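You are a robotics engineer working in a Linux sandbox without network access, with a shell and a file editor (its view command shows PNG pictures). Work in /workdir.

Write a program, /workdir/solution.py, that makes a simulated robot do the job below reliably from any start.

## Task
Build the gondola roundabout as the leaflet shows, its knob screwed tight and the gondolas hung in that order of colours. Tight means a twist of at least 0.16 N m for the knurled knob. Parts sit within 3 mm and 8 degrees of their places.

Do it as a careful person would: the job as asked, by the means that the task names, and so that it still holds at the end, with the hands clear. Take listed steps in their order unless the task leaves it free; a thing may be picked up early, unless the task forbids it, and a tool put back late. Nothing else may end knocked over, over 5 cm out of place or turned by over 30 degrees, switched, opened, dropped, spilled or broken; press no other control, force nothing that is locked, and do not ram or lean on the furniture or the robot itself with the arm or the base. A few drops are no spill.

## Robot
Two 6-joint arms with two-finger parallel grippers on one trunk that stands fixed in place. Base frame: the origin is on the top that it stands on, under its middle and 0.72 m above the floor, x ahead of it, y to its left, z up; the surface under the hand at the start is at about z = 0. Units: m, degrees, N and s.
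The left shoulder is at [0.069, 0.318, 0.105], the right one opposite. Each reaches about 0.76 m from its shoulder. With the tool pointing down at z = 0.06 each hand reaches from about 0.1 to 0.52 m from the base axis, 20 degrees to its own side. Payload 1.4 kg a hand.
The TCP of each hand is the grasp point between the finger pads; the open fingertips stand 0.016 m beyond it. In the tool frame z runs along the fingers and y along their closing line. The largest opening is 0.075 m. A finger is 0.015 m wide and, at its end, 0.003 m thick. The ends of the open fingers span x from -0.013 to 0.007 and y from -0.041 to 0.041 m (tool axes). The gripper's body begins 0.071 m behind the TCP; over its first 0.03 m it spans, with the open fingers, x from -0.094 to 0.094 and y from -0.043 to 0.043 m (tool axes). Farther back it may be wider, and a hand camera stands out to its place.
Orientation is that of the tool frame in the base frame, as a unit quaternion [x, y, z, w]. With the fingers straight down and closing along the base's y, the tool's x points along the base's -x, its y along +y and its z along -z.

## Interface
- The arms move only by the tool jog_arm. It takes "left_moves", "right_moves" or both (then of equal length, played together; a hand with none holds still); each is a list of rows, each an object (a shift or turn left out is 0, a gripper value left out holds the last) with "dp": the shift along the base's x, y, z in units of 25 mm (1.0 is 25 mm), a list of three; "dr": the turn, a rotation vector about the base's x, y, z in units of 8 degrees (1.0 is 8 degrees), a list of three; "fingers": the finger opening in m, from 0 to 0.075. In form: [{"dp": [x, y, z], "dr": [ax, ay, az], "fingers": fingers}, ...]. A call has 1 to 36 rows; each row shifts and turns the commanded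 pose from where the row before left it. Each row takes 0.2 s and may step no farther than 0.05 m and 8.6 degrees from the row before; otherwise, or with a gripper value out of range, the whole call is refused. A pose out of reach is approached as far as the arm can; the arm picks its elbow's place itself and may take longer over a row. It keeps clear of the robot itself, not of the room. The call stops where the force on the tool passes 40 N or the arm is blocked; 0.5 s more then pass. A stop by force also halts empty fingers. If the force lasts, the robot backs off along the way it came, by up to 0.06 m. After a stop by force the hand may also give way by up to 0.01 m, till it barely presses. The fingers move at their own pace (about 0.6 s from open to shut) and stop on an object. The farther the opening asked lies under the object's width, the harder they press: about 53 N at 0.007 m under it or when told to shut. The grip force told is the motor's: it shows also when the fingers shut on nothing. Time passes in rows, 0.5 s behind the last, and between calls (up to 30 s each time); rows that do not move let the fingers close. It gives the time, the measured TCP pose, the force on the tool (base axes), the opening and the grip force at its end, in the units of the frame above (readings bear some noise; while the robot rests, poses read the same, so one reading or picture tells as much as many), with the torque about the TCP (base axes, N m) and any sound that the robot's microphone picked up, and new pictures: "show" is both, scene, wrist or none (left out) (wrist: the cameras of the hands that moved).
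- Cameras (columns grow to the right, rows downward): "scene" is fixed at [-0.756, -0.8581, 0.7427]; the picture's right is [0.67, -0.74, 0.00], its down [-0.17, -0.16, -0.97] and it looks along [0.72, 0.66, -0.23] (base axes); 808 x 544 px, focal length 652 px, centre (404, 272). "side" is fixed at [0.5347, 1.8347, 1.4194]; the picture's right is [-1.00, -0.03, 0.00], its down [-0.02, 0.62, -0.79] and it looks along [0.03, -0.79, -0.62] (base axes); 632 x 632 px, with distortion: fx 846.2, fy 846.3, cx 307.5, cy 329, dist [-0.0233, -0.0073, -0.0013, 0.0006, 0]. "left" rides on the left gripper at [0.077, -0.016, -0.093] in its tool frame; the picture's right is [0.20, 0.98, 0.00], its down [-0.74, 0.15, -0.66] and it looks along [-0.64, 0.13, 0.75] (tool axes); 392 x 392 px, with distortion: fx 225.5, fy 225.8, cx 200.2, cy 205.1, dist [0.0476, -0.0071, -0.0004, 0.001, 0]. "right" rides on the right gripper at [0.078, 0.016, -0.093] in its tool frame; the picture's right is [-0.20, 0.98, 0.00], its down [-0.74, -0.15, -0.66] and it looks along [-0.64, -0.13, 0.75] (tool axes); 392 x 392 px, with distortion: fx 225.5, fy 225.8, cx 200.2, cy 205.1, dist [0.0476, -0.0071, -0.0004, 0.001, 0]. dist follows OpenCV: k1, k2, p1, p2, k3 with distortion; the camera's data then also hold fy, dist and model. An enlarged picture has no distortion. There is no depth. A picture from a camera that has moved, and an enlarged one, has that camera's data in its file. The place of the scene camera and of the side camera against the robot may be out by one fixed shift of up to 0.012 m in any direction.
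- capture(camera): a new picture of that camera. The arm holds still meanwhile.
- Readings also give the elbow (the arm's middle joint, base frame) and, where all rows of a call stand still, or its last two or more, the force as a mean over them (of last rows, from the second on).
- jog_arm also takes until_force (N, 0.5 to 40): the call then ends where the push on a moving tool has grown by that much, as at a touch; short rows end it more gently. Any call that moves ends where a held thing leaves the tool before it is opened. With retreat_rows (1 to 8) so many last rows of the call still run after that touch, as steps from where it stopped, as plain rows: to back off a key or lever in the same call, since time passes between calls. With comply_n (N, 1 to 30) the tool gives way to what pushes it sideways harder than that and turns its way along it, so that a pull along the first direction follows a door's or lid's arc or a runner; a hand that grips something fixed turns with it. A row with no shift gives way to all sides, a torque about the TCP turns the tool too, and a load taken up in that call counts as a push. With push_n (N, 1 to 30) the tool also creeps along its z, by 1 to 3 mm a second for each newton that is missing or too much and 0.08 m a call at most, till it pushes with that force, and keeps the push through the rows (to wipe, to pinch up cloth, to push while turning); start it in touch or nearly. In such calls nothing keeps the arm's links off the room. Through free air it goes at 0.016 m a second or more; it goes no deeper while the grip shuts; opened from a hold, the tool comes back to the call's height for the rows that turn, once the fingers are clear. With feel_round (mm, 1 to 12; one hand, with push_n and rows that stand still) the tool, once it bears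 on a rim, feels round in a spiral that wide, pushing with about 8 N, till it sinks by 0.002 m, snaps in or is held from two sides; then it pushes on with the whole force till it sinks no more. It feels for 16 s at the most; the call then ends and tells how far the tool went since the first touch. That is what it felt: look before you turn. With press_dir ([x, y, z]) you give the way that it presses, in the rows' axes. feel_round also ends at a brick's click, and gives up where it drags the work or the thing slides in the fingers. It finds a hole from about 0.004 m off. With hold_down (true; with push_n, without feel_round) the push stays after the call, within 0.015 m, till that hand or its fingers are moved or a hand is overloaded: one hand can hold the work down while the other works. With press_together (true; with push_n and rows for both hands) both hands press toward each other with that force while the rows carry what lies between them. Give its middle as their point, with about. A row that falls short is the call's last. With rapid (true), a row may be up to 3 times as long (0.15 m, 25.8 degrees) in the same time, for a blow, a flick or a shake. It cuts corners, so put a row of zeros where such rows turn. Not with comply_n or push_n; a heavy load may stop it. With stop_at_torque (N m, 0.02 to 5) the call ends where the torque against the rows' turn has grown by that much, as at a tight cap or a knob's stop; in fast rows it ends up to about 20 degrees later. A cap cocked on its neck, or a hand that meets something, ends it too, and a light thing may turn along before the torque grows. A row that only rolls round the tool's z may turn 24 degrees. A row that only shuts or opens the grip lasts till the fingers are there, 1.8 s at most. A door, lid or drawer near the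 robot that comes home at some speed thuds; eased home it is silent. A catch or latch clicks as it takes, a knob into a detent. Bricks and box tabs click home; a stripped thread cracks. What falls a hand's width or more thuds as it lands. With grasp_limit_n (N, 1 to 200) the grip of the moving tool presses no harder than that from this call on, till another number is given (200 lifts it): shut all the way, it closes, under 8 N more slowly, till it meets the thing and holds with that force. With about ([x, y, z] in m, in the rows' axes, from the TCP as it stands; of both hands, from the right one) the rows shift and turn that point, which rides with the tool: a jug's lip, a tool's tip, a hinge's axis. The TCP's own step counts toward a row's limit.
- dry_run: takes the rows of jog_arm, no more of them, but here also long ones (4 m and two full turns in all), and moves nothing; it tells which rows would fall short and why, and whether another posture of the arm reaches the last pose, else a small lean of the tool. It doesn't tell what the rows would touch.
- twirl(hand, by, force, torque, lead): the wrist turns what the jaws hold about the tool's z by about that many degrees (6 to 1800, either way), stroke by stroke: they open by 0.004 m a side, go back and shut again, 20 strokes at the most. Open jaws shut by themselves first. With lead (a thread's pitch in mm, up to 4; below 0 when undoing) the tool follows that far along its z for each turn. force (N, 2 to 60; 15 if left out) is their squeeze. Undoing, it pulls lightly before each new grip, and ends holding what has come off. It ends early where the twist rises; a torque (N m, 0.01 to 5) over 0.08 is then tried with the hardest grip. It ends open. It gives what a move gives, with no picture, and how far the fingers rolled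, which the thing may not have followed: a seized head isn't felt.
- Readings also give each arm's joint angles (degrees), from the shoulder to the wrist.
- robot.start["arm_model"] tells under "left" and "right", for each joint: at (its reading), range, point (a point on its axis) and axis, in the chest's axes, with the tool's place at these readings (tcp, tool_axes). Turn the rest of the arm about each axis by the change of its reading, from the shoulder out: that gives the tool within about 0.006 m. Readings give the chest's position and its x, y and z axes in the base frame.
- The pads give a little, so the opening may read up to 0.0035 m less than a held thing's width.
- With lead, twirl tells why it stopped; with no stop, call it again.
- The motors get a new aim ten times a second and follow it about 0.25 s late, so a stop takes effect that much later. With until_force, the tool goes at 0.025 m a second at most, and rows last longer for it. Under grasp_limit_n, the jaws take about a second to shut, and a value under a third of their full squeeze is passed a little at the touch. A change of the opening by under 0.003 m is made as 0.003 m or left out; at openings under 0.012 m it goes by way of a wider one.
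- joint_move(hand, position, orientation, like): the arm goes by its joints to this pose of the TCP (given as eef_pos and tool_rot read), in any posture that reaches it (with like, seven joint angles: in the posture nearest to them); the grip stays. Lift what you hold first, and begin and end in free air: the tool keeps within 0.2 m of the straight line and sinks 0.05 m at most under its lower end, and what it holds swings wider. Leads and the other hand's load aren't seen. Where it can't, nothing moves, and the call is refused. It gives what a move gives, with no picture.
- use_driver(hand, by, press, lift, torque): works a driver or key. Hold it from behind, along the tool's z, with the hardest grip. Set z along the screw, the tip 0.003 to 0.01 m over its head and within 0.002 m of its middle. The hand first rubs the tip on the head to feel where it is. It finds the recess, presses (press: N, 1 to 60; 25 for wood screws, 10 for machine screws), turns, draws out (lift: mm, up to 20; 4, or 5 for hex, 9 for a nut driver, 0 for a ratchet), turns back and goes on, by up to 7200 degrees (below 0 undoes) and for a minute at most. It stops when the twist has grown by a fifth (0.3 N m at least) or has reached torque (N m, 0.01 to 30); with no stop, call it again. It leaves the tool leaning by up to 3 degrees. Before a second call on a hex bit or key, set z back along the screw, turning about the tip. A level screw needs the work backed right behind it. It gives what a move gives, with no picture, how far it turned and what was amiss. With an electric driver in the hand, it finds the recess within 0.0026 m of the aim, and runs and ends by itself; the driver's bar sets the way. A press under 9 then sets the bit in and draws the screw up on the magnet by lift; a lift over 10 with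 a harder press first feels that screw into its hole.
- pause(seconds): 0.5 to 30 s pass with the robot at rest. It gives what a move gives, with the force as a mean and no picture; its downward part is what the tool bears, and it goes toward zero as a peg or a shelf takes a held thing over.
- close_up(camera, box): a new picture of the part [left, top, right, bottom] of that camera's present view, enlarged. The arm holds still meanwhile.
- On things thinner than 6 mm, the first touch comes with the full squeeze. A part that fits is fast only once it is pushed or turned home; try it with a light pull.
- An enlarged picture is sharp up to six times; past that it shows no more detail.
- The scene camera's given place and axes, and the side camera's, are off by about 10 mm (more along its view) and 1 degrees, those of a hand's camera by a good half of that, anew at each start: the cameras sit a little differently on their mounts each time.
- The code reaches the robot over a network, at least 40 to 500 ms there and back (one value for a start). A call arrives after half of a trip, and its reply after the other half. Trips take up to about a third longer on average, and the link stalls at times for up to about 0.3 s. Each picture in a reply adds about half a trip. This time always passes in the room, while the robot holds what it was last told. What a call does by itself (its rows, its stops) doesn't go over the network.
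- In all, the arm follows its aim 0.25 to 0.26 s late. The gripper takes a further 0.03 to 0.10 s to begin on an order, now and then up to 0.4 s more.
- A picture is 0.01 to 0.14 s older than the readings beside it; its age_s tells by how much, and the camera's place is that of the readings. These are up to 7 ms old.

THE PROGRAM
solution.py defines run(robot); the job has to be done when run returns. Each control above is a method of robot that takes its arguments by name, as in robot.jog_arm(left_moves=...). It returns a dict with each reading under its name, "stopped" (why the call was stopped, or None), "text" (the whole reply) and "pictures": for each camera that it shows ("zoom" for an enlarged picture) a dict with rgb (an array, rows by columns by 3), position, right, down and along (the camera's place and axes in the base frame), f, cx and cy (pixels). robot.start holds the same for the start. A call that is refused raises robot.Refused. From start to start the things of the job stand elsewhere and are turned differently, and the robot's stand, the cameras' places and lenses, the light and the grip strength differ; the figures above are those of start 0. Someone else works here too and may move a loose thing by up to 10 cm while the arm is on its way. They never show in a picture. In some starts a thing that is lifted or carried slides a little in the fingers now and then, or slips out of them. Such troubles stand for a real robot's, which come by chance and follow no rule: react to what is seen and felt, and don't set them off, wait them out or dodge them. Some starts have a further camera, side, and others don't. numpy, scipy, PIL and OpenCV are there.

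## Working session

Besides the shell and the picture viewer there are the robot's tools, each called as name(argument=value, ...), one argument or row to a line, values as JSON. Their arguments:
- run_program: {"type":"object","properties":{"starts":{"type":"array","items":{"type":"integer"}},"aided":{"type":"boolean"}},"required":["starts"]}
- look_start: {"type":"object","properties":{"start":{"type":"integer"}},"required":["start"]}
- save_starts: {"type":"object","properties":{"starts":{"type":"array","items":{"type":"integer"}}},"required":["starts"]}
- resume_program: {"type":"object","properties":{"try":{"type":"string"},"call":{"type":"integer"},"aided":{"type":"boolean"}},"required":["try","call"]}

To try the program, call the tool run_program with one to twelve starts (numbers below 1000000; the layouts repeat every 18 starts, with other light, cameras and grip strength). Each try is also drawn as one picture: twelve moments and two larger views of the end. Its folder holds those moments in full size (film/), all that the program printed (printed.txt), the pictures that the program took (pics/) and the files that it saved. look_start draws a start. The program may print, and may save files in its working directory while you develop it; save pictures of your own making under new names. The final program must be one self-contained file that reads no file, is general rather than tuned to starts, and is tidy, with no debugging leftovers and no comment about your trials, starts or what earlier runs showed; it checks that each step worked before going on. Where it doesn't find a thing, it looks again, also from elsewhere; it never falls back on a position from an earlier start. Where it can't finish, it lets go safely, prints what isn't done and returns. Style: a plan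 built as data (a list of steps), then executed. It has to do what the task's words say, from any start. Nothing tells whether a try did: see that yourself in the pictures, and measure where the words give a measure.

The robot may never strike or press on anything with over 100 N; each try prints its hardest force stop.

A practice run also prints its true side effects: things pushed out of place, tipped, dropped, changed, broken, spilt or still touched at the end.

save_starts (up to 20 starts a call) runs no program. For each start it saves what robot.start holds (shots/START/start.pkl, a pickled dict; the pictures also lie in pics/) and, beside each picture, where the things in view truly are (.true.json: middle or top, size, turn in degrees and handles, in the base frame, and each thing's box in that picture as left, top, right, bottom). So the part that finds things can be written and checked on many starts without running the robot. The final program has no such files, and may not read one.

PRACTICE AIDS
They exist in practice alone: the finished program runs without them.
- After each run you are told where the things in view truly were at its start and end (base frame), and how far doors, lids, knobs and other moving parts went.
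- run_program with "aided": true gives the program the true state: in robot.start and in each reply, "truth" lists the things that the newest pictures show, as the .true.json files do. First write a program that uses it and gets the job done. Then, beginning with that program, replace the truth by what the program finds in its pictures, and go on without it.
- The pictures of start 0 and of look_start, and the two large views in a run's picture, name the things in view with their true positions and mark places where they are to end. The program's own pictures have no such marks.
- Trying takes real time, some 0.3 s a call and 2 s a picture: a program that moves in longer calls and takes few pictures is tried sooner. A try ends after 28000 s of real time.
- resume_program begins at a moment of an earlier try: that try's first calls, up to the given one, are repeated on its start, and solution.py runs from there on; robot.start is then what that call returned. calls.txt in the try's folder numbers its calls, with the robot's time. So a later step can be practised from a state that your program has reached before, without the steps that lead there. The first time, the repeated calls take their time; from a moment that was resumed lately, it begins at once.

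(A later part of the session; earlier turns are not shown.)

```bash
cd /workdir && cat src/a_geometry.py src/b_views.py
```

```text
"""Builds the gondola roundabout of the leaflet.

The hands first survey the table, which also calibrates the arms. Then the steps of PLAN are
carried out one by one: a part is found, brought within the left hand's reach and stood upright
if need be, fitted under the eyes of both hand cameras, and checked. Units: m, degrees, N.
"""
import copy
import itertools
import math
from dataclasses import dataclass
from functools import cached_property, lru_cache

import cv2
import numpy as np
from scipy import ndimage
from scipy.sparse.csgraph import dijkstra
from scipy.spatial.distance import cdist
from scipy.spatial.transform import Rotation

MM = 0.001
UP = np.array([0.0, 0.0, 1.0])


class Trouble(Exception):
    """Something did not go as planned; the step may be tried again."""


# ---------------------------------------------------------------- poses (4 x 4 matrices, or stacks of them)

def turn(axis, degrees):
    """A turn about the x (0), y (1) or z (2) axis."""
    c, s = np.cos(np.radians(degrees)), np.sin(np.radians(degrees))
    i, j = (axis + 1) % 3, (axis + 2) % 3
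    pose = np.zeros(np.shape(degrees) + (4, 4)) + np.eye(4)
    pose[..., i, i], pose[..., i, j], pose[..., j, i], pose[..., j, j] = c, -s, s, c
    return pose


def shift(vector):
    pose = np.zeros(np.shape(vector)[:-1] + (4, 4)) + np.eye(4)
    pose[..., :3, 3] = vector
    return pose


def pose_of(position, rotvec=(0, 0, 0)):
    pose = shift(position)
    pose[:3, :3] = cv2.Rodrigues(np.radians(np.asarray(rotvec, float)))[0]
    return pose


def inverse(pose):
    return np.linalg.inv(pose)


def apply(pose, points):
    if np.ndim(points) == 1:
        return pose[..., :3, :3] @ np.asarray(points, float) + pose[..., :3, 3]
    return np.asarray(points, float) @ np.swapaxes(pose[..., :3, :3], -1, -2) + pose[..., None, :3, 3]


def raised(pose, height):
    return shift(np.multiply.outer(height, UP)) @ pose


def difference(start, end):
    """The shift and the rotation vector, in base axes, that lead from one pose to another."""
    rotvec = Rotation.from_matrix(end[:3, :3] @ start[:3, :3].T).as_rotvec(degrees=True)
    return end[:3, 3] - start[:3, 3], rotvec


def moved(pose, by, rotvec=(0, 0, 0)):
    """The pose shifted, and turned about its own origin, in base axes."""
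    result = pose_of((0, 0, 0), rotvec) @ pose
    result[:3, 3] = pose[:3, 3] + by
    return result


def norm(vector):
    return np.sqrt(np.einsum("...i,...i", vector, vector))


def unit(vector):
    return vector / np.maximum(norm(vector), 1e-12)[..., None]


def wrap(degrees, period=360.0):
    return (degrees + period / 2) % period - period / 2


def bearing(vector):
    return np.degrees(np.arctan2(vector[..., 1], vector[..., 0]))


def heading(degrees):
    return turn(2, degrees)[..., :3, 0]


def angle(one, other):
    return np.degrees(np.arccos(np.clip((unit(one) * unit(other)).sum(-1), -1, 1)))


def lean(pose):
    """The angle between a pose's z axis and the vertical."""
    return angle(pose[..., :3, 2], UP)


def upright(position, yaw=0.0):
    return shift(position) @ turn(2, yaw)


def pointing(yaw, tilt):
    """The tool pointing down, its fingers then swung by tilt toward the bearing yaw."""
    return turn(2, yaw) @ turn(1, 180 - np.asarray(tilt))


# ---------------------------------------------------------------- kinematics

UPPER_ARM, FOREARM, WRIST_LINK = 0.264, (0.245, 0.0, 0.06), 0.074
TCP_FROM_WRIST = np.array([0.0441, 0.0, 0.1662])
LINK_MASSES = (1.47, 0.98, 0.47, 0.4, 0.7)
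SAG = np.array([0.0, 0.065, 0.065, 0.4, 0.35, 0.0])  # degrees per N m of gravity load
ARM_SPREAD = np.array([10 * MM] * 3 + [0.8, 0.8, 0.1]      # how far off may be: the arm's stand,
                      + [1, 1, 1, 3, 3, 3]                 # its joints,
                      + [0.8 * MM] * 3 + [0.35] * 3        # its camera on the tool,
                      + [0.3] * 2)                         # and the sag of arm and wrist, as a share


class Kinematics:
    """One arm. Joints: yaw, shoulder, elbow, wrist pitch, wrist swing, roll.

    flange() is the pose that the robot reads; camera() and tool() add what calibration found.
    """

    def __init__(self, side, start):
        self.side, self.sign = side, 1 if side == "left" else -1
        model = start["arm_model"][side]
        self.foot = np.array([*model["point"][0][:2], 0.0]) + start["chest position"]
        ends = [self.joints_of(angles) for angles in np.transpose(model["range"])]
        self.low, self.high = np.min(ends, 0), np.max(ends, 0)
        self.take_mount(start)

    def take_mount(self, reply):
        """Takes the hand camera's place on the tool from a reply that holds its picture."""
        self.told_mount = inverse(self.flange_read(reply)) @ camera_pose(reply["pictures"][self.side])
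        self.camera_in_tool = self.told_mount
        self.set_calibration(np.zeros_like(ARM_SPREAD))

    def set_calibration(self, values):
        """The values are those that ARM_SPREAD lists."""
        self.calibration = values
        stand, self.offsets, mount, sag = np.split(values, (6, 12, 18))
        self.stand = pose_of(self.foot + stand[:3], stand[3:]) @ shift(-self.foot)
        self.mount = moved(self.camera_in_tool, mount[:3], mount[3:])
        self.sag = SAG * (1 + np.repeat(sag, 3))

    def flange_read(self, reply):
        rotvec = Rotation.from_quat(reply[f"{self.side}_tool_rot"]).as_rotvec(degrees=True)
        return pose_of(reply[f"{self.side}_eef_pos"], rotvec)

    def joints_of(self, angles):
        s = self.sign
        return np.array([-s * angles[0], angles[1], angles[3], angles[4], s * (angles[5] - 90), -s * angles[6]])

    def frames(self, q):
        """The frames behind each of the six joints, and the flange."""
        q = np.moveaxis(q, -1, 0)
        yaw = shift(self.foot) @ turn(2, q[0])
        shoulder = yaw @ shift((0.02, 0, 0)) @ turn(1, q[1])
        elbow = shoulder @ shift((0, 0, UPPER_ARM)) @ turn(1, q[2] - 90)
        pitch = elbow @ shift(FOREARM) @ turn(1, q[3])
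        swing = pitch @ shift((WRIST_LINK, 0, 0)) @ turn(2, q[4])
        roll = swing @ turn(0, q[5])
        return yaw, shoulder, elbow, pitch, swing, roll, roll @ (turn(1, 90) @ shift(TCP_FROM_WRIST))

    def flange(self, q):
        return self.frames(q)[-1]

    def flange_joints(self, pose):
        """The joints that give this flange pose, whatever their limits; NaN if out of reach."""
        wrist = apply(pose, -TCP_FROM_WRIST) - self.foot
        yaw = bearing(wrist)
        m = turn(2, -yaw) @ pose
        swing = np.arcsin(np.clip(m[..., 1, 2], -1, 1))
        pitch = np.arctan2(-m[..., 2, 2], m[..., 0, 2])
        roll = np.arctan2(m[..., 1, 0], m[..., 1, 1])
        out = norm(wrist[..., :2]) - 0.02 - WRIST_LINK * np.cos(pitch)
        high = wrist[..., 2] + WRIST_LINK * np.sin(pitch)
        fore = math.hypot(*FOREARM)
        cosine = (out * out + high * high - UPPER_ARM ** 2 - fore ** 2) / (2 * UPPER_ARM * fore)
        bend = np.arccos(np.where(np.abs(cosine) < 1, cosine, np.nan))
        shoulder = np.arctan2(out, high) - np.arctan2(fore * np.sin(bend), UPPER_ARM + fore * cosine)
        elbow = bend + math.atan2(FOREARM[2], FOREARM[0])
        return np.degrees(np.stack([np.radians(yaw), shoulder, elbow, pitch - shoulder - elbow + math.pi / 2,
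                                    swing, roll], -1))

    def slack(self, q):
        """Degrees left to the nearest joint limit, or to a nearly stretched elbow."""
        left = np.minimum(np.minimum(q - self.low, self.high - q).min(-1), (q[..., 2] - 25) / 2)
        return np.nan_to_num(left, nan=-180.0)

    def axes(self, q):
        """A point on each joint's axis, the axes, and the flange."""
        frames = self.frames(q)
        return (np.stack([f[..., :3, 3] for f in frames[:6]], -2),
                np.stack([f[..., :3, k] for f, k in zip(frames, (2, 1, 1, 1, 2, 0))], -2), frames[6])

    def slopes(self, q, point):
        """How a point carried by the tool shifts (m) and turns, per degree of each joint."""
        at, axes, _ = self.axes(q)
        return np.c_[np.radians(np.cross(axes, point - at)), axes].T

    def weight_torques(self, q):
        at, axes, flange = self.axes(q)
        centres = np.concatenate([(at[..., 1:4, :] + at[..., 2:5, :]) / 2, at[..., 4:5, :],
                                  apply(flange, [(-0.044, 0, -0.09)])], -2)
        carried = np.triu(np.ones((6, 5)), -1) * LINK_MASSES
        lever = carried @ centres - carried.sum(1)[:, None] * at
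        return 9.81 * (axes[..., 1] * lever[..., 0] - axes[..., 0] * lever[..., 1])

    def bent(self, q):
        """How far the joints truly are from their readings."""
        return self.offsets + self.sag * self.weight_torques(q)

    def camera(self, q):
        return self.stand @ self.flange(q + self.bent(q)) @ self.mount

    def tool(self, q):
        return self.camera(q) @ inverse(self.camera_in_tool)

    def joints(self, tool):
        """The readings at which the tool truly has this pose; NaN if out of reach."""
        true = self.flange_joints(inverse(self.stand) @ tool @ (self.camera_in_tool @ inverse(self.mount)))
        return true - self.bent(true - self.offsets)


def camera_pose(picture):
    pose = shift(picture["position"])
    axes = np.transpose([picture["right"], picture["down"], picture["along"]])
    pose[:3, :3] = Rotation.from_matrix(axes).as_matrix()
    return pose


# ---------------------------------------------------------------- the robot's body (lengths in mm)

WIDE = 75 * MM
# Cross-sections of a finger in the tool frame: z, x of its back edge, x of its front edge, thickness.
FINGER = np.array([(16, -5.5, 6, 2.9), (-12.5, -27.8, 7.7, 6.7), (-32, -43.5, 8.5, 14),
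                   (-45, -66, 8.5, 21), (-53, -94, 8.5, 26), (-70, -94, 8.5, 27)])
GRIPPER_PLATE = np.array(list(itertools.product((-94, 8), (-46, 46), (-87, -62))))


def finger_rings(side, opening):
    """The corners of the cross-sections of the finger on one side (1 or -1)."""
    rings = [[(front, 0, z), (front, side * thick, z), (back, side * thick, z), (back, 0, z)][::side]
             for z, back, front, thick in FINGER]
    return np.array(rings) * MM + (0, side * opening / 2, 0)


def gripper_blocks(opening):
    """The corners of convex blocks that make up the fingers and their plate."""
    fingers = [finger_rings(side, opening) for side in (-1, 1)]
    return [GRIPPER_PLATE * MM] + [np.r_[a, b] for rings in fingers for a, b in zip(rings, rings[1:])]


def balls(start, end, radius, count):
    """A row of balls, each as x, y, z, radius."""
    return np.c_[np.linspace(start, end, count), np.full(count, radius)] * MM


def finger_balls():
    rows = []
    for z in (14.5, 10.5, 6, 1, -5, -12, -20, -30, -42, -58):
        back, front, thick = (np.interp(-z, -FINGER[:, 0], column) for column in FINGER[:, 1:].T)
        r = thick / 2
        rows.append(balls((back + r, r, z), (front - r, r, z), r, 3 if z > 10 else 5))
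    return np.concatenate(rows)


FINGER_BALLS = finger_balls()
UPPER_ARM_BALLS = balls((0, 0, 30), (0, 0, 264), 50, 6)
FOREARM_BALLS = balls((50, 0, 60), (245, 0, 60), 42, 6)
HAND_BALLS = np.concatenate([balls((-81, y, -75), (-5, y, -75), 16, 4) for y in (-34, -11, 11, 34)]
                            + [balls((-44, 0, -105), (-44, 0, -135), 34, 2)])
WRIST_BALLS = balls((74, 0, 0), (74, 0, 60), 42, 2)
LEFT_CAMERA_BALLS = np.r_[balls((-10, -4, -122), (65, -15, -114), 11, 6), balls((86, -18, -104), (86, -18, -104), 24, 1)]


def placed(pose, some_balls):
    centres = apply(pose, some_balls[:, :3])
    return np.concatenate([centres, np.broadcast_to(some_balls[:, 3:], centres.shape[:-1] + (1,))], -1)


def link_balls(kin, q):
    frames = [kin.stand @ frame for frame in kin.frames(q + kin.offsets)]
    return np.concatenate([placed(frames[1], UPPER_ARM_BALLS), placed(frames[2], FOREARM_BALLS),
                           placed(frames[3], WRIST_BALLS)], -2)


def hand_balls(kin, opening):
    """The hand in the tool frame: camera, body and fingers."""
    finger = FINGER_BALLS + (0, opening / 2, 0, 0)
    return np.r_[LEFT_CAMERA_BALLS * (1, kin.sign, 1, 1), HAND_BALLS, finger, finger * (1, -1, 1, 1)]


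# ---------------------------------------------------------------- pictures

class View:
    """A picture with its camera. Hand cameras are placed by the calibrated kinematics."""

    def __init__(self, picture, kin=None, opening=0.0):
        self.rgb = np.ascontiguousarray(picture["rgb"], np.uint8)
        self.size = np.array(self.rgb.shape[1::-1])
        self.focal = np.array([picture["f"], picture.get("fy", picture["f"])])
        self.centre = np.array([picture["cx"], picture["cy"]]) - 0.5
        self.dist = np.array(picture["dist"], float) if "dist" in picture else None
        self.kin, self.opening = kin, opening
        self.pose = camera_pose(picture)
        self.clear = np.ones(self.rgb.shape[:2], np.uint8)
        if kin:
            self.q = kin.flange_joints(self.pose @ inverse(kin.told_mount))
            self.place()

    def place(self):
        self.pose = self.kin.camera(self.q)
        self.tool = self.pose @ inverse(self.kin.camera_in_tool)

    def hide(self, blocks, margin):
        """Marks what these convex blocks cover, and margin pixels round it, as not to be used."""
        covered = np.zeros_like(self.clear)
        for corners in blocks:
            if self.depth(corners).min() > 0.01:
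                outline = np.clip(self.project(corners), -20000, 20000).round().astype(np.int32)
                cv2.fillConvexPoly(covered, cv2.convexHull(outline), 1)
        self.clear[cv2.distanceTransform(1 - covered, cv2.DIST_L2, 3) <= margin] = 0

    def hide_balls(self, some_balls):
        for ball in some_balls[self.depth(some_balls[:, :3]) > 0.03]:
            across = np.cross(unit(ball[:3] - self.pose[:3, 3]), heading(np.arange(0, 360, 30)) @ self.pose[:3, :3].T)
            outline = np.clip(self.project(ball[:3] + unit(across) * (ball[3] + 3 * MM)), -20000, 20000)
            cv2.fillConvexPoly(self.clear, cv2.convexHull(outline.round().astype(np.int32)), 0)

    def hide_own_gripper(self, margin):
        """margin is in metres at the fingertips."""
        self.clear[:] = 1
        self.hide([apply(self.tool, block) for block in gripper_blocks(self.opening)],
                  margin / 0.12 * self.focal[0])

    def depth(self, points):
        return (np.asarray(points, float) - self.pose[:3, 3]) @ self.pose[:3, 2]

    def project(self, points):
        local = (np.asarray(points, float) - self.pose[:3, 3]) @ self.pose[:3, :3]
        flat = local[..., :2] / np.maximum(local[..., 2:], 1e-4)
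        if self.dist is not None:
            k1, k2, p1, p2 = self.dist[:4]
            near = np.clip(flat, -1.2, 1.2)
            x, y = near[..., 0], near[..., 1]
            r2 = x * x + y * y
            flat = flat * (1 + k1 * r2 + k2 * r2 * r2)[..., None] + np.stack(
                [2 * p1 * x * y + p2 * (r2 + 2 * x * x), p1 * (r2 + 2 * y * y) + 2 * p2 * x * y], -1)
        return flat * self.focal + self.centre

    def local_rays(self, pixels):
        flat = (np.reshape(pixels, (-1, 2)).astype(float) - self.centre) / self.focal
        if self.dist is not None:
            flat = cv2.undistortPoints(flat[:, None], np.eye(3), self.dist)[:, 0]
        return unit(np.c_[flat, np.ones(len(flat))])

    def on_level(self, pixels, height):
        """Where the rays of these pixels meet a level plane."""
        rays = self.local_rays(pixels) @ self.pose[:3, :3].T
        return self.pose[:3, 3] + rays * ((height - self.pose[2, 3]) / np.minimum(rays[:, 2:], -1e-3))

    def shows(self, pixels, border=1):
        inside = ((pixels >= border) & (pixels <= self.size - 1 - border)).all(-1)
        index = np.clip(pixels, 0, self.size - 1).round().astype(int)
        return inside & (self.clear[index[..., 1], index[..., 0]] > 0)

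    def scale(self, point):
        """Pixels per metre at a point."""
        return self.focal[0] / max(self.depth(point), 0.02)


def sample(image, pixels):
    """Interpolated values of an image at an array of pixel positions."""
    flat = np.reshape(pixels, (-1, 2)).astype(np.float32)
    width = 1024
    grid = np.resize(flat, (-(-len(flat) // width), width, 2))
    values = cv2.remap(image, grid, None, cv2.INTER_LINEAR, borderMode=cv2.BORDER_REPLICATE)
    return values.reshape(grid.shape[0] * width, -1)[:len(flat)].reshape(pixels.shape[:-1] + image.shape[2:])
```

```bash
cd /workdir && cat src/c_shapes.py src/d_parts.py
```

```text
# ---------------------------------------------------------------- shapes

@dataclass
class Face:
    corners: np.ndarray   # four, counter-clockwise seen from outside; a triangle repeats one
    colour: str
    play: float = 0.0     # how far the real outline may lie from this one


def lathe(profile, colour, centre=(0, 0), play=0.0, sides=28):
    """A body of revolution. The profile, (r, z[, colour from here on]) in mm, runs up the outside."""
    angles = np.arange(sides + 1) % sides * 2 * math.pi / sides
    circle = np.c_[np.cos(angles), np.sin(angles)] * (1 + (math.pi / sides) ** 2 / 4)
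    rings = [np.c_[circle * r + centre, np.full(sides + 1, z)] * MM for r, z, *_ in profile]
    faces = []
    for point, low, high in zip(profile, rings, rings[1:]):
        colour = point[2] if len(point) > 2 else colour
        faces += [Face(np.array([low[k], low[k + 1], high[k + 1], high[k]]), colour, play * MM)
                  for k in range(sides)]
    return faces


def tube(radius, height, colour, bore=4.75, chamfer=0.8):
    c = chamfer
    return lathe([(bore, c), (bore + c, 0), (radius - c, 0), (radius, c), (radius, height - c),
                  (radius - c, height), (bore + c, height), (bore, height - c, "any"), (bore, c)], colour)


def block(xs, ys, zs, colour, yaw=0.0):
    corners = apply(turn(2, yaw), np.array(list(itertools.product(xs, ys, zs))) * MM)
    sides = ((0, 1, 3, 2), (4, 6, 7, 5), (0, 4, 5, 1), (2, 3, 7, 6), (0, 2, 6, 4), (1, 5, 7, 3))
    return [Face(corners[list(side)], colour) for side in sides]


class Shape:
    """A surface of flat faces that tells which of its edges and colours a camera would see."""

    def __init__(self, faces):
        self.corners = np.array([face.corners for face in faces])
        self.colours = np.array([face.colour for face in faces])
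        area = np.cross(self.corners[:, 2] - self.corners[:, 0], self.corners[:, 3] - self.corners[:, 1])
        self.normals, self.areas, self.centres = unit(area), norm(area) / 2, self.corners.mean(1)
        shared = {}
        for number, corners in enumerate(np.round(self.corners, 6)):
            for a, b in zip(map(tuple, corners), map(tuple, np.roll(corners, -1, 0))):
                if a != b:
                    shared.setdefault((min(a, b), max(a, b)), []).append(number)
        self.edges = np.array(list(shared))
        self.beside = np.array([(numbers[0], numbers[-1]) for numbers in shared.values()])
        one, other = self.beside.T
        self.play = np.array([face.play for face in faces])[one]
        self.painted = (one == other) | (self.colours[one] != self.colours[other])
        self.creased = (self.normals[one] * self.normals[other]).sum(1) < 0.8
        points = self.corners.reshape(-1, 3)
        self.middle = (points.min(0) + points.max(0)) / 2
        self.reach = norm(points - self.middle).max()

    def hides(self, points, eye):
        """Which points (in the shape's frame) lie behind one of its faces."""
        height = ((eye - self.centres) * self.normals).sum(1)
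        front = height > 0
        corners, rays = self.corners[front] - eye, (points - eye).astype(np.float32)
        walls = np.cross(np.roll(corners, -1, 1), corners).astype(np.float32)
        behind = -(rays - 0.6 * MM * unit(rays)) @ self.normals[front].T.astype(np.float32) > height[front]
        for k in range(4):
            behind &= rays @ walls[:, k].T >= 0
        return behind.any(1)

    def outline(self, eye, count):
        """About count points on the visible edges: place, direction, weight and play."""
        front = (((eye - self.centres) * self.normals).sum(1) > 0)[self.beside]
        plain = (front[:, 0] != front[:, 1]) | (self.painted & front.any(1))
        weight = np.where(plain, 1.0, 0.5 * (self.creased & front.any(1)))
        run = self.edges[:, 1] - self.edges[:, 0]
        length = norm(np.cross(run, unit(self.edges[:, 0] - eye))) * (weight > 0)
        which, share = spread_evenly(length, int(count * 1.4))
        points = self.edges[which, 0] + run[which] * share[:, None]
        seen = ~self.hides(points, eye)
        which = which[seen]
        return points[seen], unit(run[which]), weight[which], self.play[which]

    def skin(self, eye, count):
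        """About count points on the visible faces, and their colours."""
        facing = np.maximum((unit(eye - self.centres) * self.normals).sum(1) - 0.2, 0)
        which, u = spread_evenly(self.areas * facing * (self.colours != "any"), count)
        u, v = 0.1 + 0.8 * u[:, None], 0.1 + 0.8 * (np.arange(count) * 0.618 % 1)[:, None]
        a, b, c, d = self.corners[which].transpose(1, 0, 2)
        points = (a * (1 - u) + b * u) * (1 - v) + (d * (1 - u) + c * u) * v
        seen = ~self.hides(points, eye)
        return points[seen], self.colours[which[seen]]


def spread_evenly(sizes, count):
    """Deals count marks over pieces of these sizes: each mark's piece, and how far into it."""
    ends = np.cumsum(sizes)
    marks = (np.arange(count) + 0.5) / count * ends[-1]
    which = np.searchsorted(ends, marks)
    return which, 1 - (ends[which] - marks) / np.maximum(sizes[which], 1e-12)


# ---------------------------------------------------------------- the parts (lengths in mm)

COLOURS = {  # hue, saturation, value
    "red": ((-14, 10), (0.55, 1), (0.25, 1)),
    "orange": ((13, 32), (0.74, 1), (0.4, 1)),
    "yellow": ((36, 58), (0.65, 1), (0.35, 1)),
    "green": ((75, 150), (0.35, 1), (0.1, 1)),
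    "blue": ((205, 240), (0.52, 1), (0.18, 1)),
    "purple": ((265, 320), (0.4, 1), (0.15, 1)),
    "brown": ((6, 26), (0.45, 0.82), (0.2, 0.62)),
    "wood": ((22, 42), (0.3, 0.72), (0.4, 1)),
    "brass": ((30, 60), (0.55, 1), (0.25, 1)),
    "cream": ((22, 60), (0.1, 0.42), (0.5, 1)),
    "white": ((0, 360), (0, 0.2), (0.6, 1)),
    "grey": ((0, 360), (0, 0.25), (0.12, 0.75)),
    "dark": ((0, 360), (0, 1), (0, 0.3)),
    "felt": ((200, 260), (0.1, 0.45), (0.2, 0.75)),
    "steel": ((0, 360), (0, 0.65), (0, 1)),
    "any": ((0, 360), (0, 1), (0, 1)),
}


@dataclass
class Solid:
    """A cylinder or a box that has to be kept clear of."""
    pose: np.ndarray
    half: np.ndarray
    round: bool

    def at(self, pose):
        return Solid(pose @ self.pose, self.half, self.round)

    @property
    def corners(self):
        return apply(self.pose, np.array(list(itertools.product((-1, 1), repeat=3))) * self.half)

    def distances(self, points):
        local = np.abs((points - self.pose[:3, 3]) @ self.pose[:3, :3])
        if self.round:
            local[:, 0], local[:, 1] = np.hypot(local[:, 0], local[:, 1]), -1.0
        over = local - self.half
        return norm(np.maximum(over, 0)) + np.minimum(over.max(1), 0)


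def drum(radius, bottom, top, centre=(0, 0)):
    return Solid(shift(np.array([*centre, (bottom + top) / 2]) * MM),
                 np.array([radius, radius, (top - bottom) / 2]) * MM, True)


def box(xs, ys, zs, yaw=0.0):
    ends = np.array([xs, ys, zs]) * MM
    return Solid(turn(2, yaw) @ shift(ends.mean(1)), np.ptp(ends, axis=1) / 2, False)


@dataclass
class Kind:
    """A kind of thing. Its frame stands in the middle of its foot, z up."""
    shape: Shape
    colour: str
    solids: list
    radius: float
    height: float
    period: float = 0.0     # it looks the same after this turn; 0 if it is round
    lying: tuple = None     # when it lies: the angle of its axis, the height of its foot's middle
    grips: tuple = ()       # the heights at which the fingertips may hold it, and its widths there

    @cached_property
    def balls(self):
        """Small balls spread evenly over its surface."""
        points = np.r_[self.shape.edges[:, 0], self.shape.edges.mean(1)]
        chosen = points[:1]
        while len(chosen) < 60:
            chosen = np.r_[chosen, [points[cdist(points, chosen).min(1).argmax()]]]
        return np.c_[chosen, np.zeros(len(chosen))]


PLATE_TOP, MAST_TOP, SOCKET_DEPTH, SOCKET_OFFSET = 20, 178, 12, 78
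SOCKETS = {"near right": (-1, -1, "blue"), "near left": (-1, 1, "red"),
           "far right": (1, -1, "green"), "far left": (1, 1, "green")}


def base_kind():
    top = PLATE_TOP + 0.2
    faces = block((-100, 100), (-100, 100), (0, PLATE_TOP), "white")
    faces += lathe([(4, PLATE_TOP), (4, MAST_TOP - 1), (3, MAST_TOP), (0, MAST_TOP)], "steel", sides=16)
    for x, y, colour in SOCKETS.values():
        faces += lathe([(13, top), (5, top)], colour, (x * SOCKET_OFFSET, y * SOCKET_OFFSET), sides=20)
    return Kind(Shape(faces), "white", [box((-100, 100), (-100, 100), (0, PLATE_TOP)), drum(4, 0, MAST_TOP)],
                100, PLATE_TOP, period=360)


TRAY_X, TRAY_Y, TRAY_TOP = (-129, 147), (-591, 390), 9
HOLDERS, HOLDER_HEIGHT = [(105, 151.4 + 68 * k) for k in range(4)], 10


def tray_kind():
    """The tray with its peg holders. Its frame lies on the felt, where the base is set out."""
    (x0, x1), (y0, y1), rim = TRAY_X, TRAY_Y, 5
    felt = np.array([(x0 + rim, y0 + rim, 0), (x1 - rim, y0 + rim, 0), (x1 - rim, y1 - rim, 0), (x0 + rim, y1 - rim, 0)])
    faces = [Face(felt * MM, "felt")]
    for centre in HOLDERS:
        faces += lathe([(12, 0), (12, HOLDER_HEIGHT), (5.7, HOLDER_HEIGHT)], "wood", centre, sides=20)
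    solids = [drum(12, 0, HOLDER_HEIGHT, centre) for centre in HOLDERS]
    return Kind(Shape(faces), "felt", solids, 0, 0, period=360)


def wheel_kind():
    faces = tube(15, 24, "grey") + lathe([(50, 0), (57, 0), (57, 7.4), (50, 7.4), (50, 0)], "dark", sides=36)
    solids = [drum(15, 0, 24), drum(57, 0, 7.5)]
    for yaw in range(0, 360, 60):
        fork = [((57.5, 66), (-10, 10), (0, 11))]
        for side in ((4, 10), (-10, -4)):
            fork += [((66, 86.5), side, (0, 7.5)), ((86.5, 91), side, (0, 10.7))]
        faces += block((14, 50), (-5, 5), (0, 7), "grey", yaw)
        faces += [face for ends in fork for face in block(*ends, "grey", yaw)]
        solids += [box(*ends, yaw) for ends in fork]
    return Kind(Shape(faces), "dark", solids, 91, 24, period=60, grips=((11, 30),))


def tube_kind(radius, height, colour, grip):
    return Kind(Shape(tube(radius, height, colour)), colour, [drum(radius, 0, height)], radius, height,
                lying=(90, radius), grips=((grip, 2 * radius),))


def roof_kind():
    profile = [(4.7, 0), (29, 0), (29, 3), (12, 12), (12, 21.2), (11.2, 22), (5.5, 22), (4.7, 21.2, "any"), (4.7, 0)]
    return Kind(Shape(lathe(profile, "brown")), "brown", [drum(29, 0, 6), drum(22, 0, 10), drum(12, 0, 22)],
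                29, 22, grips=((14, 24),))


def knob_kind():
    profile = [(0, 0, "any"), (4, 0, "red"), (14.8, 0), (14.8, 14), (13.5, 14), (11.8, 20), (0, 20)]
    return Kind(Shape(lathe(profile, "red", play=0.25)), "red", [drum(15, 0, 20)], 15, 20,
                lying=(90, 14.5), grips=((4, 29.5),))


def flag_kind(colour):
    faces = lathe([(0, 0), (3.2, 0), (4, 0.8), (4, 63.3), (3.3, 64), (0, 64)], "wood", sides=16)
    faces += block((-4.5, 4.5), (-13, 13), (43, 62.4), colour)
    return Kind(Shape(faces), colour, [drum(4, 0, 64), box((-4.5, 4.5), (-13, 13), (43, 62.4))], 13, 64,
                period=180, lying=(90, 4.3), grips=((48, 9),))


def fir_kind():
    profile = [(0, 0), (3.2, 0), (4, 0.8), (4, 22, "green"), (10.3, 22), (10.3, 25), (15, 29.2), (9.2, 39.5),
               (12.5, 41.4), (6.2, 52.5), (8.9, 53.4), (3, 69), (0, 69)]
    return Kind(Shape(lathe(profile, "wood", play=0.2, sides=20)), "green",
                [drum(4, 0, 22), drum(15, 22, 39), drum(12.5, 39, 53), drum(9, 53, 69)], 15, 69,
                lying=(102, 21), grips=((24, 30),))


def gondola_kind(colour):
    body = [(0, 0), (12, 0), (16.3, 4.5), (17, 17, "dark"), (17, 26.5, colour), (16, 30), (13.5, 35), (0, 39.5)]
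    head = [(0, 60), (7, 60), (7.8, 60.8), (7.8, 73.2), (7, 74), (0, 74)]
    faces = (lathe(body, colour, play=1.2, sides=20) + lathe([(2.4, 38), (2.4, 60)], "steel", sides=12)
             + lathe(head, colour, sides=20))
    return Kind(Shape(faces), colour, [drum(17.5, 0, 38), drum(2.4, 38, 60), drum(7.8, 60, 74)], 17, 74,
                lying=(90, 17), grips=((64, 15.6),))


KINDS = {
    "tray": tray_kind(),
    "base": base_kind(),
    "wheel": wheel_kind(),
    "house": tube_kind(26, 30, "cream", 14),
    "roof": roof_kind(),
    "long sleeve": tube_kind(12, 36, "wood", 18),
    "short sleeve": tube_kind(10, 24, "red", 8),
    "ring": tube_kind(13, 9, "brass", 2),
    "knob": knob_kind(),
    "fir": fir_kind(),
    **{f"{colour} flag": flag_kind(colour) for colour in ("blue", "red")},
    **{f"{colour} gondola": gondola_kind(colour)
       for colour in ("blue", "yellow", "red", "purple", "orange", "green")},
}


@dataclass(eq=False)
class Thing:
    name: str
    kind: Kind
    pose: np.ndarray = None   # None while it is in a hand or has not been found
    fitted: bool = False

    @property
    def middle(self):
        return apply(self.pose, self.kind.shape.middle)

    @property
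    def solids(self):
        return [solid.at(self.pose) for solid in self.kind.solids]
```

```bash
cd /workdir && cat src/e_fitting.py src/f_finding.py
```

```text
# ---------------------------------------------------------------- finding shapes in pictures

NEUTRAL = 0.25
LINEAR_LIGHT = np.linspace(0, 1, 256, dtype=np.float32) ** 2.2
OPPONENTS = np.array([(16, 34, 6), (40, -60, 20), (20, 40, -60)], np.float32)


@lru_cache(8)
def gradients(view):
    """The gradients of lightness and tint along x and y, in units of the picture's grain."""
    light = cv2.GaussianBlur(cv2.LUT(view.rgb, LINEAR_LIGHT), (0, 0), 0.9)
    gain = (cv2.dilate(light, np.ones((7, 7))) + 0.01) ** -0.55
    dx, dy = (cv2.transform(cv2.Scharr(light, -1, *order, scale=1 / 32) * gain, OPPONENTS) for order in ((1, 0), (0, 1)))
    grain = 0.35 + 2 * float(np.percentile(norm(dx[::3, ::3]), 35))
    return dx / grain, dy / grain


def edge_strength(across, along):
    """0 to 1, from the gradient's size across an expected edge and along it."""
    excess = np.maximum(across - 1.5 * along, 0)
    return excess ** 2 / (excess ** 2 + 1.0)


def as_evidence(view, likeness):
    """A map from 0 to 1 as hundredths over NEUTRAL; hidden pixels tell nothing."""
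    return ((likeness - NEUTRAL) * 100 * view.clear).astype(np.int8)


@lru_cache(24)
def edge_maps(view, blur):
    """For eight directions, the evidence of an edge of that direction at or near each pixel."""
    dx, dy = gradients(view)
    xx, xy, yy = (np.einsum("ijk,ijk->ij", a, b) for a, b in ((dx, dx), (dx, dy), (dy, dy)))
    sizes = [np.sqrt(np.abs(xx * c * c + 2 * xy * c * s + yy * s * s)) for c, s, _ in heading(np.arange(8) * 22.5).tolist()]
    maps = []
    for k, across in enumerate(sizes):
        crest = across >= 1.05 * cv2.GaussianBlur(across, (0, 0), 1.5)
        strength = edge_strength(across, sizes[k - 4]) * crest
        strength = cv2.dilate(strength, cv2.getStructuringElement(cv2.MORPH_ELLIPSE, (2 * blur + 1,) * 2))
        maps.append(as_evidence(view, cv2.GaussianBlur(strength, (0, 0), 0.5 + 0.6 * blur)))
    return maps


@lru_cache(100)
def colour_map(view, colour):
    """The evidence that each pixel has a colour of COLOURS."""
    hsv = cv2.cvtColor(cv2.GaussianBlur(view.rgb, (0, 0), 0.7), cv2.COLOR_RGB2HSV_FULL)
    low, high = np.transpose(COLOURS[colour])
    away = np.arange(256)[:, None] * (360 / 256, 1 / 255, 1 / 255) - (low + high) / 2
    off = np.maximum(np.abs(wrap(away)) - (high - low) / 2, 0) / (4.0, 0.07, 0.08)
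    hue, saturation, value = cv2.split(cv2.LUT(hsv, np.exp(-off[None] ** 2 / 2).astype(np.float32)))
    return as_evidence(view, hue * saturation * value)


def eye_in(pose, view):
    return apply(inverse(pose), view.pose[:3, 3])


def hidden(view, points, others):
    """Which points lie behind the camera or behind one of the other (shape, pose) pairs."""
    eye = view.pose[:3, 3]
    behind = view.depth(points) < 0.02
    for shape, pose in others:
        near = ~behind & (norm(np.cross(unit(points - eye), apply(pose, shape.middle) - eye)) < shape.reach)
        if near.any():
            behind[near] = shape.hides(apply(inverse(pose), points[near]), eye_in(pose, view))
    return behind


def unhidden(view, points, others):
    seen = view.shows(view.project(points), 3)
    seen[seen] = ~hidden(view, points[seen], others)
    return seen


def edge_marks(view, shape, pose, count):
    """Outline points of a shape with their pixels, the normals there, weights and play."""
    points, runs, weights, play = shape.outline(eye_in(pose, view), count)
    pixels = view.project(apply(pose, points))
    along = unit(view.project(apply(pose, points + runs * MM)) - pixels)
    return points, pixels, np.c_[-along[:, 1], along[:, 0]], weights, play


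def direction_bins(normals):
    return np.round(np.arctan2(normals[:, 1], normals[:, 0]) / (math.pi / 8)).astype(int) % 8


def slide(view, shape, pose, shifts, others=(), blur=0):
    """How well the shape matches the picture when it is moved by each of these shifts."""
    middle = apply(pose, shape.middle)
    offsets = view.project(middle + shifts) - view.project(middle)
    span = int(min(np.abs(offsets).max() + 2, 160))
    points, pixels, normals, weights, _ = edge_marks(view, shape, pose, 110)
    skin, colours = shape.skin(eye_in(pose, view), 30)
    edges = edge_maps(view, blur)
    groups = ((points, pixels, [edges[k] for k in direction_bins(normals)], weights),
              (skin, view.project(apply(pose, skin)), [colour_map(view, c) for c in colours], np.ones(len(skin))))
    scores = []
    for points, pixels, images, weights in groups:
        total = np.zeros((2 * span + 1,) * 2, np.float32)
        for k in np.flatnonzero(~hidden(view, apply(pose, points), others)):
            low = pixels[k].round().astype(int) - span
            (u0, v0), (u1, v1) = np.maximum(low, 0), np.minimum(low + len(total), view.size)
            if u0 < u1 and v0 < v1:
                total[v0 - low[1]:v1 - low[1], u0 - low[0]:u1 - low[0]] += (
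                    np.float32(weights[k]) * images[k][v0:v1, u0:u1])
        scores.append(NEUTRAL + total / (100 * max(weights.sum(), 1e-6)))
    return sample(scores[0] * (0.25 + 0.75 * scores[1]), offsets + span)


@dataclass
class Edges:
    """Edges found in one picture: for outline points, a pixel and the normal of the edge there."""
    view: View
    points: np.ndarray
    pixels: np.ndarray
    normals: np.ndarray
    strength: np.ndarray
    weights: np.ndarray
    noise: np.ndarray
    trust: np.ndarray = None

    def misses(self, pose):
        """In units of the expected noise."""
        return ((self.view.project(apply(pose, self.points)) - self.pixels) * self.normals).sum(1) / self.noise

    def weigh(self, pose):
        """Trusts each edge by how well it agrees with this pose."""
        self.trust = 0.5 * np.sqrt(self.weights * self.strength) / (1 + (self.misses(pose) / 1.5) ** 2)
        return self

    def equations(self, pose, centre):
        """Weighted misses, and their slopes with a shift of the shape and a turn about centre."""
        misses = self.misses(pose)
        slopes = np.transpose([self.misses(shift(step) @ pose) - misses for step in np.eye(3) * 1e-5]) / 1e-5
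        levers = apply(pose, self.points) - centre
        return np.c_[slopes, np.radians(np.cross(levers, slopes))] * self.trust[:, None], misses * self.trust


def find_edges(view, shape, pose, tolerance, others=(), count=300):
    """Takes for each outline point the likeliest edge across it, within about tolerance (m)."""
    marks = edge_marks(view, shape, pose, count)
    seen = unhidden(view, apply(pose, marks[0]), others)
    points, pixels, normals, weights, play = (values[seen] for values in marks)
    if not len(points):
        return Edges(view, points, pixels, normals, weights, weights, play)
    noise = np.clip(np.hypot(tolerance, play) * view.focal[0] / view.depth(apply(pose, points)), 0.6, 16)
    steps = np.arange(-int(2.5 * noise.max()) - 2, int(2.5 * noise.max()) + 3)
    lines = pixels[:, None] + steps[:, None] * normals[:, None]
    dx, dy = (sample(g, lines) for g in gradients(view))
    nx, ny = normals[:, 0, None, None], normals[:, 1, None, None]
    across = norm(dx * nx + dy * ny)
    strength = edge_strength(across, norm(dy * nx - dx * ny)) * view.shows(lines)
    before, here, after = across[:, :-2], across[:, 1:-1], across[:, 2:]
    strength = strength[:, 1:-1] * (here > before) * (here >= after)
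    best = (strength * here ** 0.3 * np.exp(-0.5 * (steps[1:-1] / (1.5 * noise[:, None])) ** 2)).argmax(1)
    pick = np.arange(len(best)), best
    curve = np.minimum(before[pick] - 2 * here[pick] + after[pick], -1e-6)
    offset = steps[1:-1][best] + np.clip(0.5 * (before[pick] - after[pick]) / curve, -0.5, 0.5)
    return Edges(view, points, pixels + offset[:, None] * normals, normals, strength[pick], weights, noise)


@dataclass
class Fit:
    pose: np.ndarray
    edges: float       # share of the visible outline that was found
    colour: float      # share of the visible surface that has its colour
    shown: float       # how many whole outlines the pictures show between them
    found: list

    @property
    def score(self):
        return self.edges * (0.25 + 0.75 * self.colour) * min(1.0, self.shown / 0.3)


def fit(views, shape, pose, spread, others=(), prior=None, tolerance=1.2 * MM, count=300, rounds=5):
    """Refines a pose on the edges in these pictures.

    spread tells how far it may be from the prior: along x, y, z (m) and about them (degrees).
    """
    prior = pose if prior is None else prior
    stiffness, middle = 1 / np.array(spread, float) ** 2, shift(shape.middle)
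    for width in np.geomspace(tolerance, 0.15 * MM, rounds):
        found = [find_edges(view, shape, pose, width, others, count) for view in views]
        for _ in range(2):
            matrix = np.diag(stiffness)
            pull = stiffness * np.concatenate(difference(prior @ middle, pose @ middle))
            for edges in found:
                slopes, misses = edges.weigh(pose).equations(pose, apply(pose, shape.middle))
                matrix, pull = matrix + slopes.T @ slopes, pull + slopes.T @ misses
            step = -np.linalg.solve(matrix, pull)
            pose = moved(pose @ middle, step[:3], step[3:]) @ inverse(middle)
    hits = sum((e.weights * e.strength * (np.abs(e.misses(pose)) < 2)).sum() for e in found)
    likeness = []
    for view in views:
        skin, colours = shape.skin(eye_in(pose, view), 40)
        seen = unhidden(view, apply(pose, skin), others)
        pixels = view.project(apply(pose, skin[seen])).round().astype(int)
        likeness += [NEUTRAL + colour_map(view, c)[v, u] / 100 for c, (u, v) in zip(colours[seen], pixels)]
    return Fit(pose, hits / max(sum(e.weights.sum() for e in found), 1.0),
               float(np.mean(likeness)) if likeness else 0.0, sum(len(e.points) for e in found) / count, found)


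# ---------------------------------------------------------------- calibration

VIEW_SPREAD = np.array([0.7 * MM] * 3 + [0.15] * 3)
RESTING = np.array([0.02, 0.02, 0.2 * MM, 0.1, 0.1, 10.0])


def camera_slopes(view):
    """How the camera shifts and turns with each calibration value."""
    kin, values, columns = view.kin, view.kin.calibration, []
    for step in np.diag(ARM_SPREAD) * 1e-3:
        kin.set_calibration(values + step)
        columns.append(np.concatenate(difference(view.pose, kin.camera(view.q))) / step.sum())
    kin.set_calibration(values)
    return np.transpose(columns)


def calibrate(kins, sightings, rounds):
    """Adjusts the arms' calibration and the things' poses to the (thing, Edges) pairs together."""
    things = list(dict.fromkeys(thing for thing, _ in sightings))
    views = list(dict.fromkeys(edges.view for _, edges in sightings))
    spreads = {**dict.fromkeys(kins, ARM_SPREAD), **dict.fromkeys(views, VIEW_SPREAD),
               **dict.fromkeys(things, RESTING)}
    spread = np.concatenate(list(spreads.values()))
    columns = dict(zip(spreads, np.split(np.arange(len(spread)), np.cumsum([len(s) for s in spreads.values()]))))
    priors = {thing: thing.pose for thing in things}
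    for _ in range(rounds):
        now = np.zeros(len(spread))
        for kin in kins:
            now[columns[kin]] = kin.calibration
        for thing in things:
            now[columns[thing]] = np.concatenate(difference(priors[thing], thing.pose))
        matrix, pull = np.diag(spread ** -2.0), now / spread ** 2
        for view in views:
            view.place()
        by_arm = {view: camera_slopes(view) for view in views}
        for thing, edges in sightings:
            view = edges.view
            own, misses = edges.equations(thing.pose, thing.pose[:3, 3])
            camera = -edges.equations(thing.pose, view.pose[:3, 3])[0]
            slopes = np.c_[own, camera, camera @ by_arm[view]]
            used = np.r_[columns[thing], columns[view], columns[view.kin]]
            matrix[np.ix_(used, used)] += slopes.T @ slopes
            pull[used] += slopes.T @ misses
        step = -np.linalg.solve(matrix, pull)
        for kin in kins:
            kin.set_calibration(kin.calibration + step[columns[kin]])
        for thing in things:
            thing.pose = moved(thing.pose, *step[columns[thing]].reshape(2, 3))
        for view in views:
            view.pose = moved(view.kin.camera(view.q), *step[columns[view]].reshape(2, 3))


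# ---------------------------------------------------------------- finding things on the table

CELL = 4 * MM
TABLE_GRID = np.stack(np.meshgrid(np.arange(-0.2, 0.75, CELL), np.arange(-0.7, 0.95, CELL), 0.0,
                                  indexing="ij"), -1)[:, :, 0]


def colour_on_table(views, colour, heights):
    """For each cell of TABLE_GRID, the mean evidence of a colour at that height."""
    points = TABLE_GRID + UP * np.asarray(heights)[..., None]
    total, count = np.zeros(points.shape[:2]), np.full(points.shape[:2], 0.3)
    for view in views:
        rays = points - view.pose[:3, 3]
        near = (norm(rays) < 0.65) & (view.depth(points) > 0.6 * norm(rays))
        if near.any():
            pixels = view.project(points[near])
            shown = view.shows(pixels)
            total[near] += shown * sample(colour_map(view, colour).astype(np.float32) / 100 + NEUTRAL, pixels)
            count[near] += shown
    return total / count


def blobs(heat, radius, count):
    """The places of the strongest spots of about this radius in a map over TABLE_GRID."""
    size = radius / CELL
    spots = cv2.GaussianBlur(heat, (0, 0), 0.6 * size) - 0.9 * cv2.GaussianBlur(heat, (0, 0), 1.5 * size)
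    peaks = (spots == ndimage.maximum_filter(spots, int(1.5 * size) | 1)) & (spots > max(0.02, 0.2 * spots.max()))
    return TABLE_GRID[peaks][np.argsort(-spots[peaks])[:count]]


def level_shifts(radius, step):
    steps = np.arange(-radius, radius + step / 2, step)
    shifts = np.array(list(itertools.product(steps, steps, [0.0])))
    return shifts[norm(shifts) <= radius]


def best_slide(views, shape, poses, shifts, others=(), blur=0):
    """Of these poses, each moved by each of the shifts, the one that matches best: its score and itself."""
    scores = np.array([np.mean([slide(view, shape, pose, shifts, others, blur) for view in views], 0) for pose in poses])
    which, where = np.unravel_index(scores.argmax(), scores.shape)
    return scores.max(), shift(shifts[where]) @ poses[which]


def best_views(views, centre, radius, count):
    """The pictures that show most of this ball, and show it largest."""
    rim = centre + np.r_[np.eye(3), -np.eye(3), np.zeros((1, 3))] * radius
    worth = [((view.shows(view.project(rim)) & (view.depth(rim) > 0.03)).mean() - 0.5) * view.focal[0]
             / norm(centre - view.pose[:3, 3]) for view in views]
    return [views[k] for k in np.argsort(worth)[::-1][:count] if worth[k] > 0]


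def fit_alone(view, shape, poses, others=()):
    """Fits a large shape in one picture whose camera may be some degrees off."""
    eye, pose = view.pose[:3, 3], poses[0]
    for degrees in (10, 3):
        ray = apply(pose, shape.middle) - eye
        reach = math.radians(degrees) * norm(ray)
        slid = best_slide([view], shape, poses, level_shifts(reach, reach / 24) @ view.pose[:3, :3].T, others, blur=3)[1]
        by = slid[:3, 3] - pose[:3, 3]
        swivel = pose_of(eye, np.degrees(np.cross(unit(ray), unit(ray + by)))) @ shift(-eye)
        found = fit([view], shape, swivel @ shift(-by) @ slid, (0.02, 0.02, 0.02, 2, 2, 4), others, tolerance=6 * MM, rounds=7)
        pose = found.pose
        poses = pose @ turn(2, [-3, 0, 3])
        if found.edges > 0.7:
            break
    return found


def locate_base(views):
    shape, level = KINDS["base"].shape, TRAY_TOP * MM

    def ring_colours(view, pose):
        rim = heading(np.arange(0, 360, 45)) * 8.5
        return sum(sample(colour_map(view, colour).astype(np.float32), view.project(
            apply(pose, (rim + (x * SOCKET_OFFSET, y * SOCKET_OFFSET, PLATE_TOP)) * MM))).mean()
            for x, y, colour in SOCKETS.values())

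    best = []
    for place in blobs(colour_on_table(views, "white", level + PLATE_TOP * MM), 0.1, 4) + UP * level:
        fits = [fit_alone(view, shape, upright(place, np.arange(-45, 45, 6)))
                for view in best_views(views, place, 0.07, 3)]
        best = max(best, fits, key=lambda group: sum(f.score for f in group))
    if not best or max(f.score for f in best) < 0.5:
        raise Trouble("the base was not found")
    clearest = max(best, key=lambda f: f.score * f.shown)
    pose = max(clearest.pose @ turn(2, np.arange(0, 360, 90)), key=lambda p: ring_colours(clearest.found[0].view, p))
    return upright([*np.median([f.pose[:2, 3] for f in best if f.score > 0.5], 0), level], bearing(pose[:3, 0]))


def sight_base(views, base):
    """The base's edges in each of the pictures that show it well."""
    fits = [fit_alone(view, base.kind.shape, base.pose @ turn(2, np.arange(-8, 9, 4)))
            for view in best_views(views, base.pose[:3, 3], 0.05, len(views))]
    return [(base, f.found[0]) for f in fits if f.score > 0.5 and f.shown > 0.35]


def locate_fingers(kin, views):
    """Finds where the camera sits on the tool, from the open fingers that all its pictures show."""
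    faces = []
    for rings in (finger_rings(side, WIDE)[:3] for side in (-1, 1)):
        faces += [Face(rings[0], "dark")] + [Face(np.array([low[k - 1], low[k], high[k], high[k - 1]]), "dark")
                                             for high, low in zip(rings, rings[1:]) for k in range(4)]
    shape, view = Shape(faces), copy.copy(views[0])
    shape.painted[:] = False
    view.rgb, view.pose = np.mean([v.rgb for v in views], 0).astype(np.uint8), kin.told_mount
    view.clear = np.ones_like(view.clear)
    shifts = level_shifts(20 * MM, 0.5 * MM) @ view.pose[:3, :3].T
    poses = [shift(view.pose[:3, 2] * depth * MM) for depth in range(-20, 21, 2)]
    pose = best_slide([view], shape, poses, shifts, blur=1)[1]
    for _ in range(2):
        found = fit([view], shape, pose, (0.01, 0.01, 0.01, 0.4, 0.4, 0.4), prior=np.eye(4), tolerance=0.8 * MM)
        pose = found.pose
    debug("fingers", kin.side, found.score, difference(np.eye(4), pose))  # dev
    if found.edges < 0.4:
        raise Trouble(f"the {kin.side} camera does not show its fingers")
    kin.camera_in_tool = inverse(pose) @ kin.told_mount
    kin.set_calibration(kin.calibration)


def locate_tray(views, base):
    """Finds the tray on which the base stands."""
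    shape, others = KINDS["tray"].shape, [(base.kind.shape, base.pose)]
    pose = upright(base.pose[:3, 3])
    return fit(views, shape, pose, (0.02, 0.02, 0.1 * MM, 0.01, 0.01, 1), others, tolerance=6 * MM, count=900).pose
```

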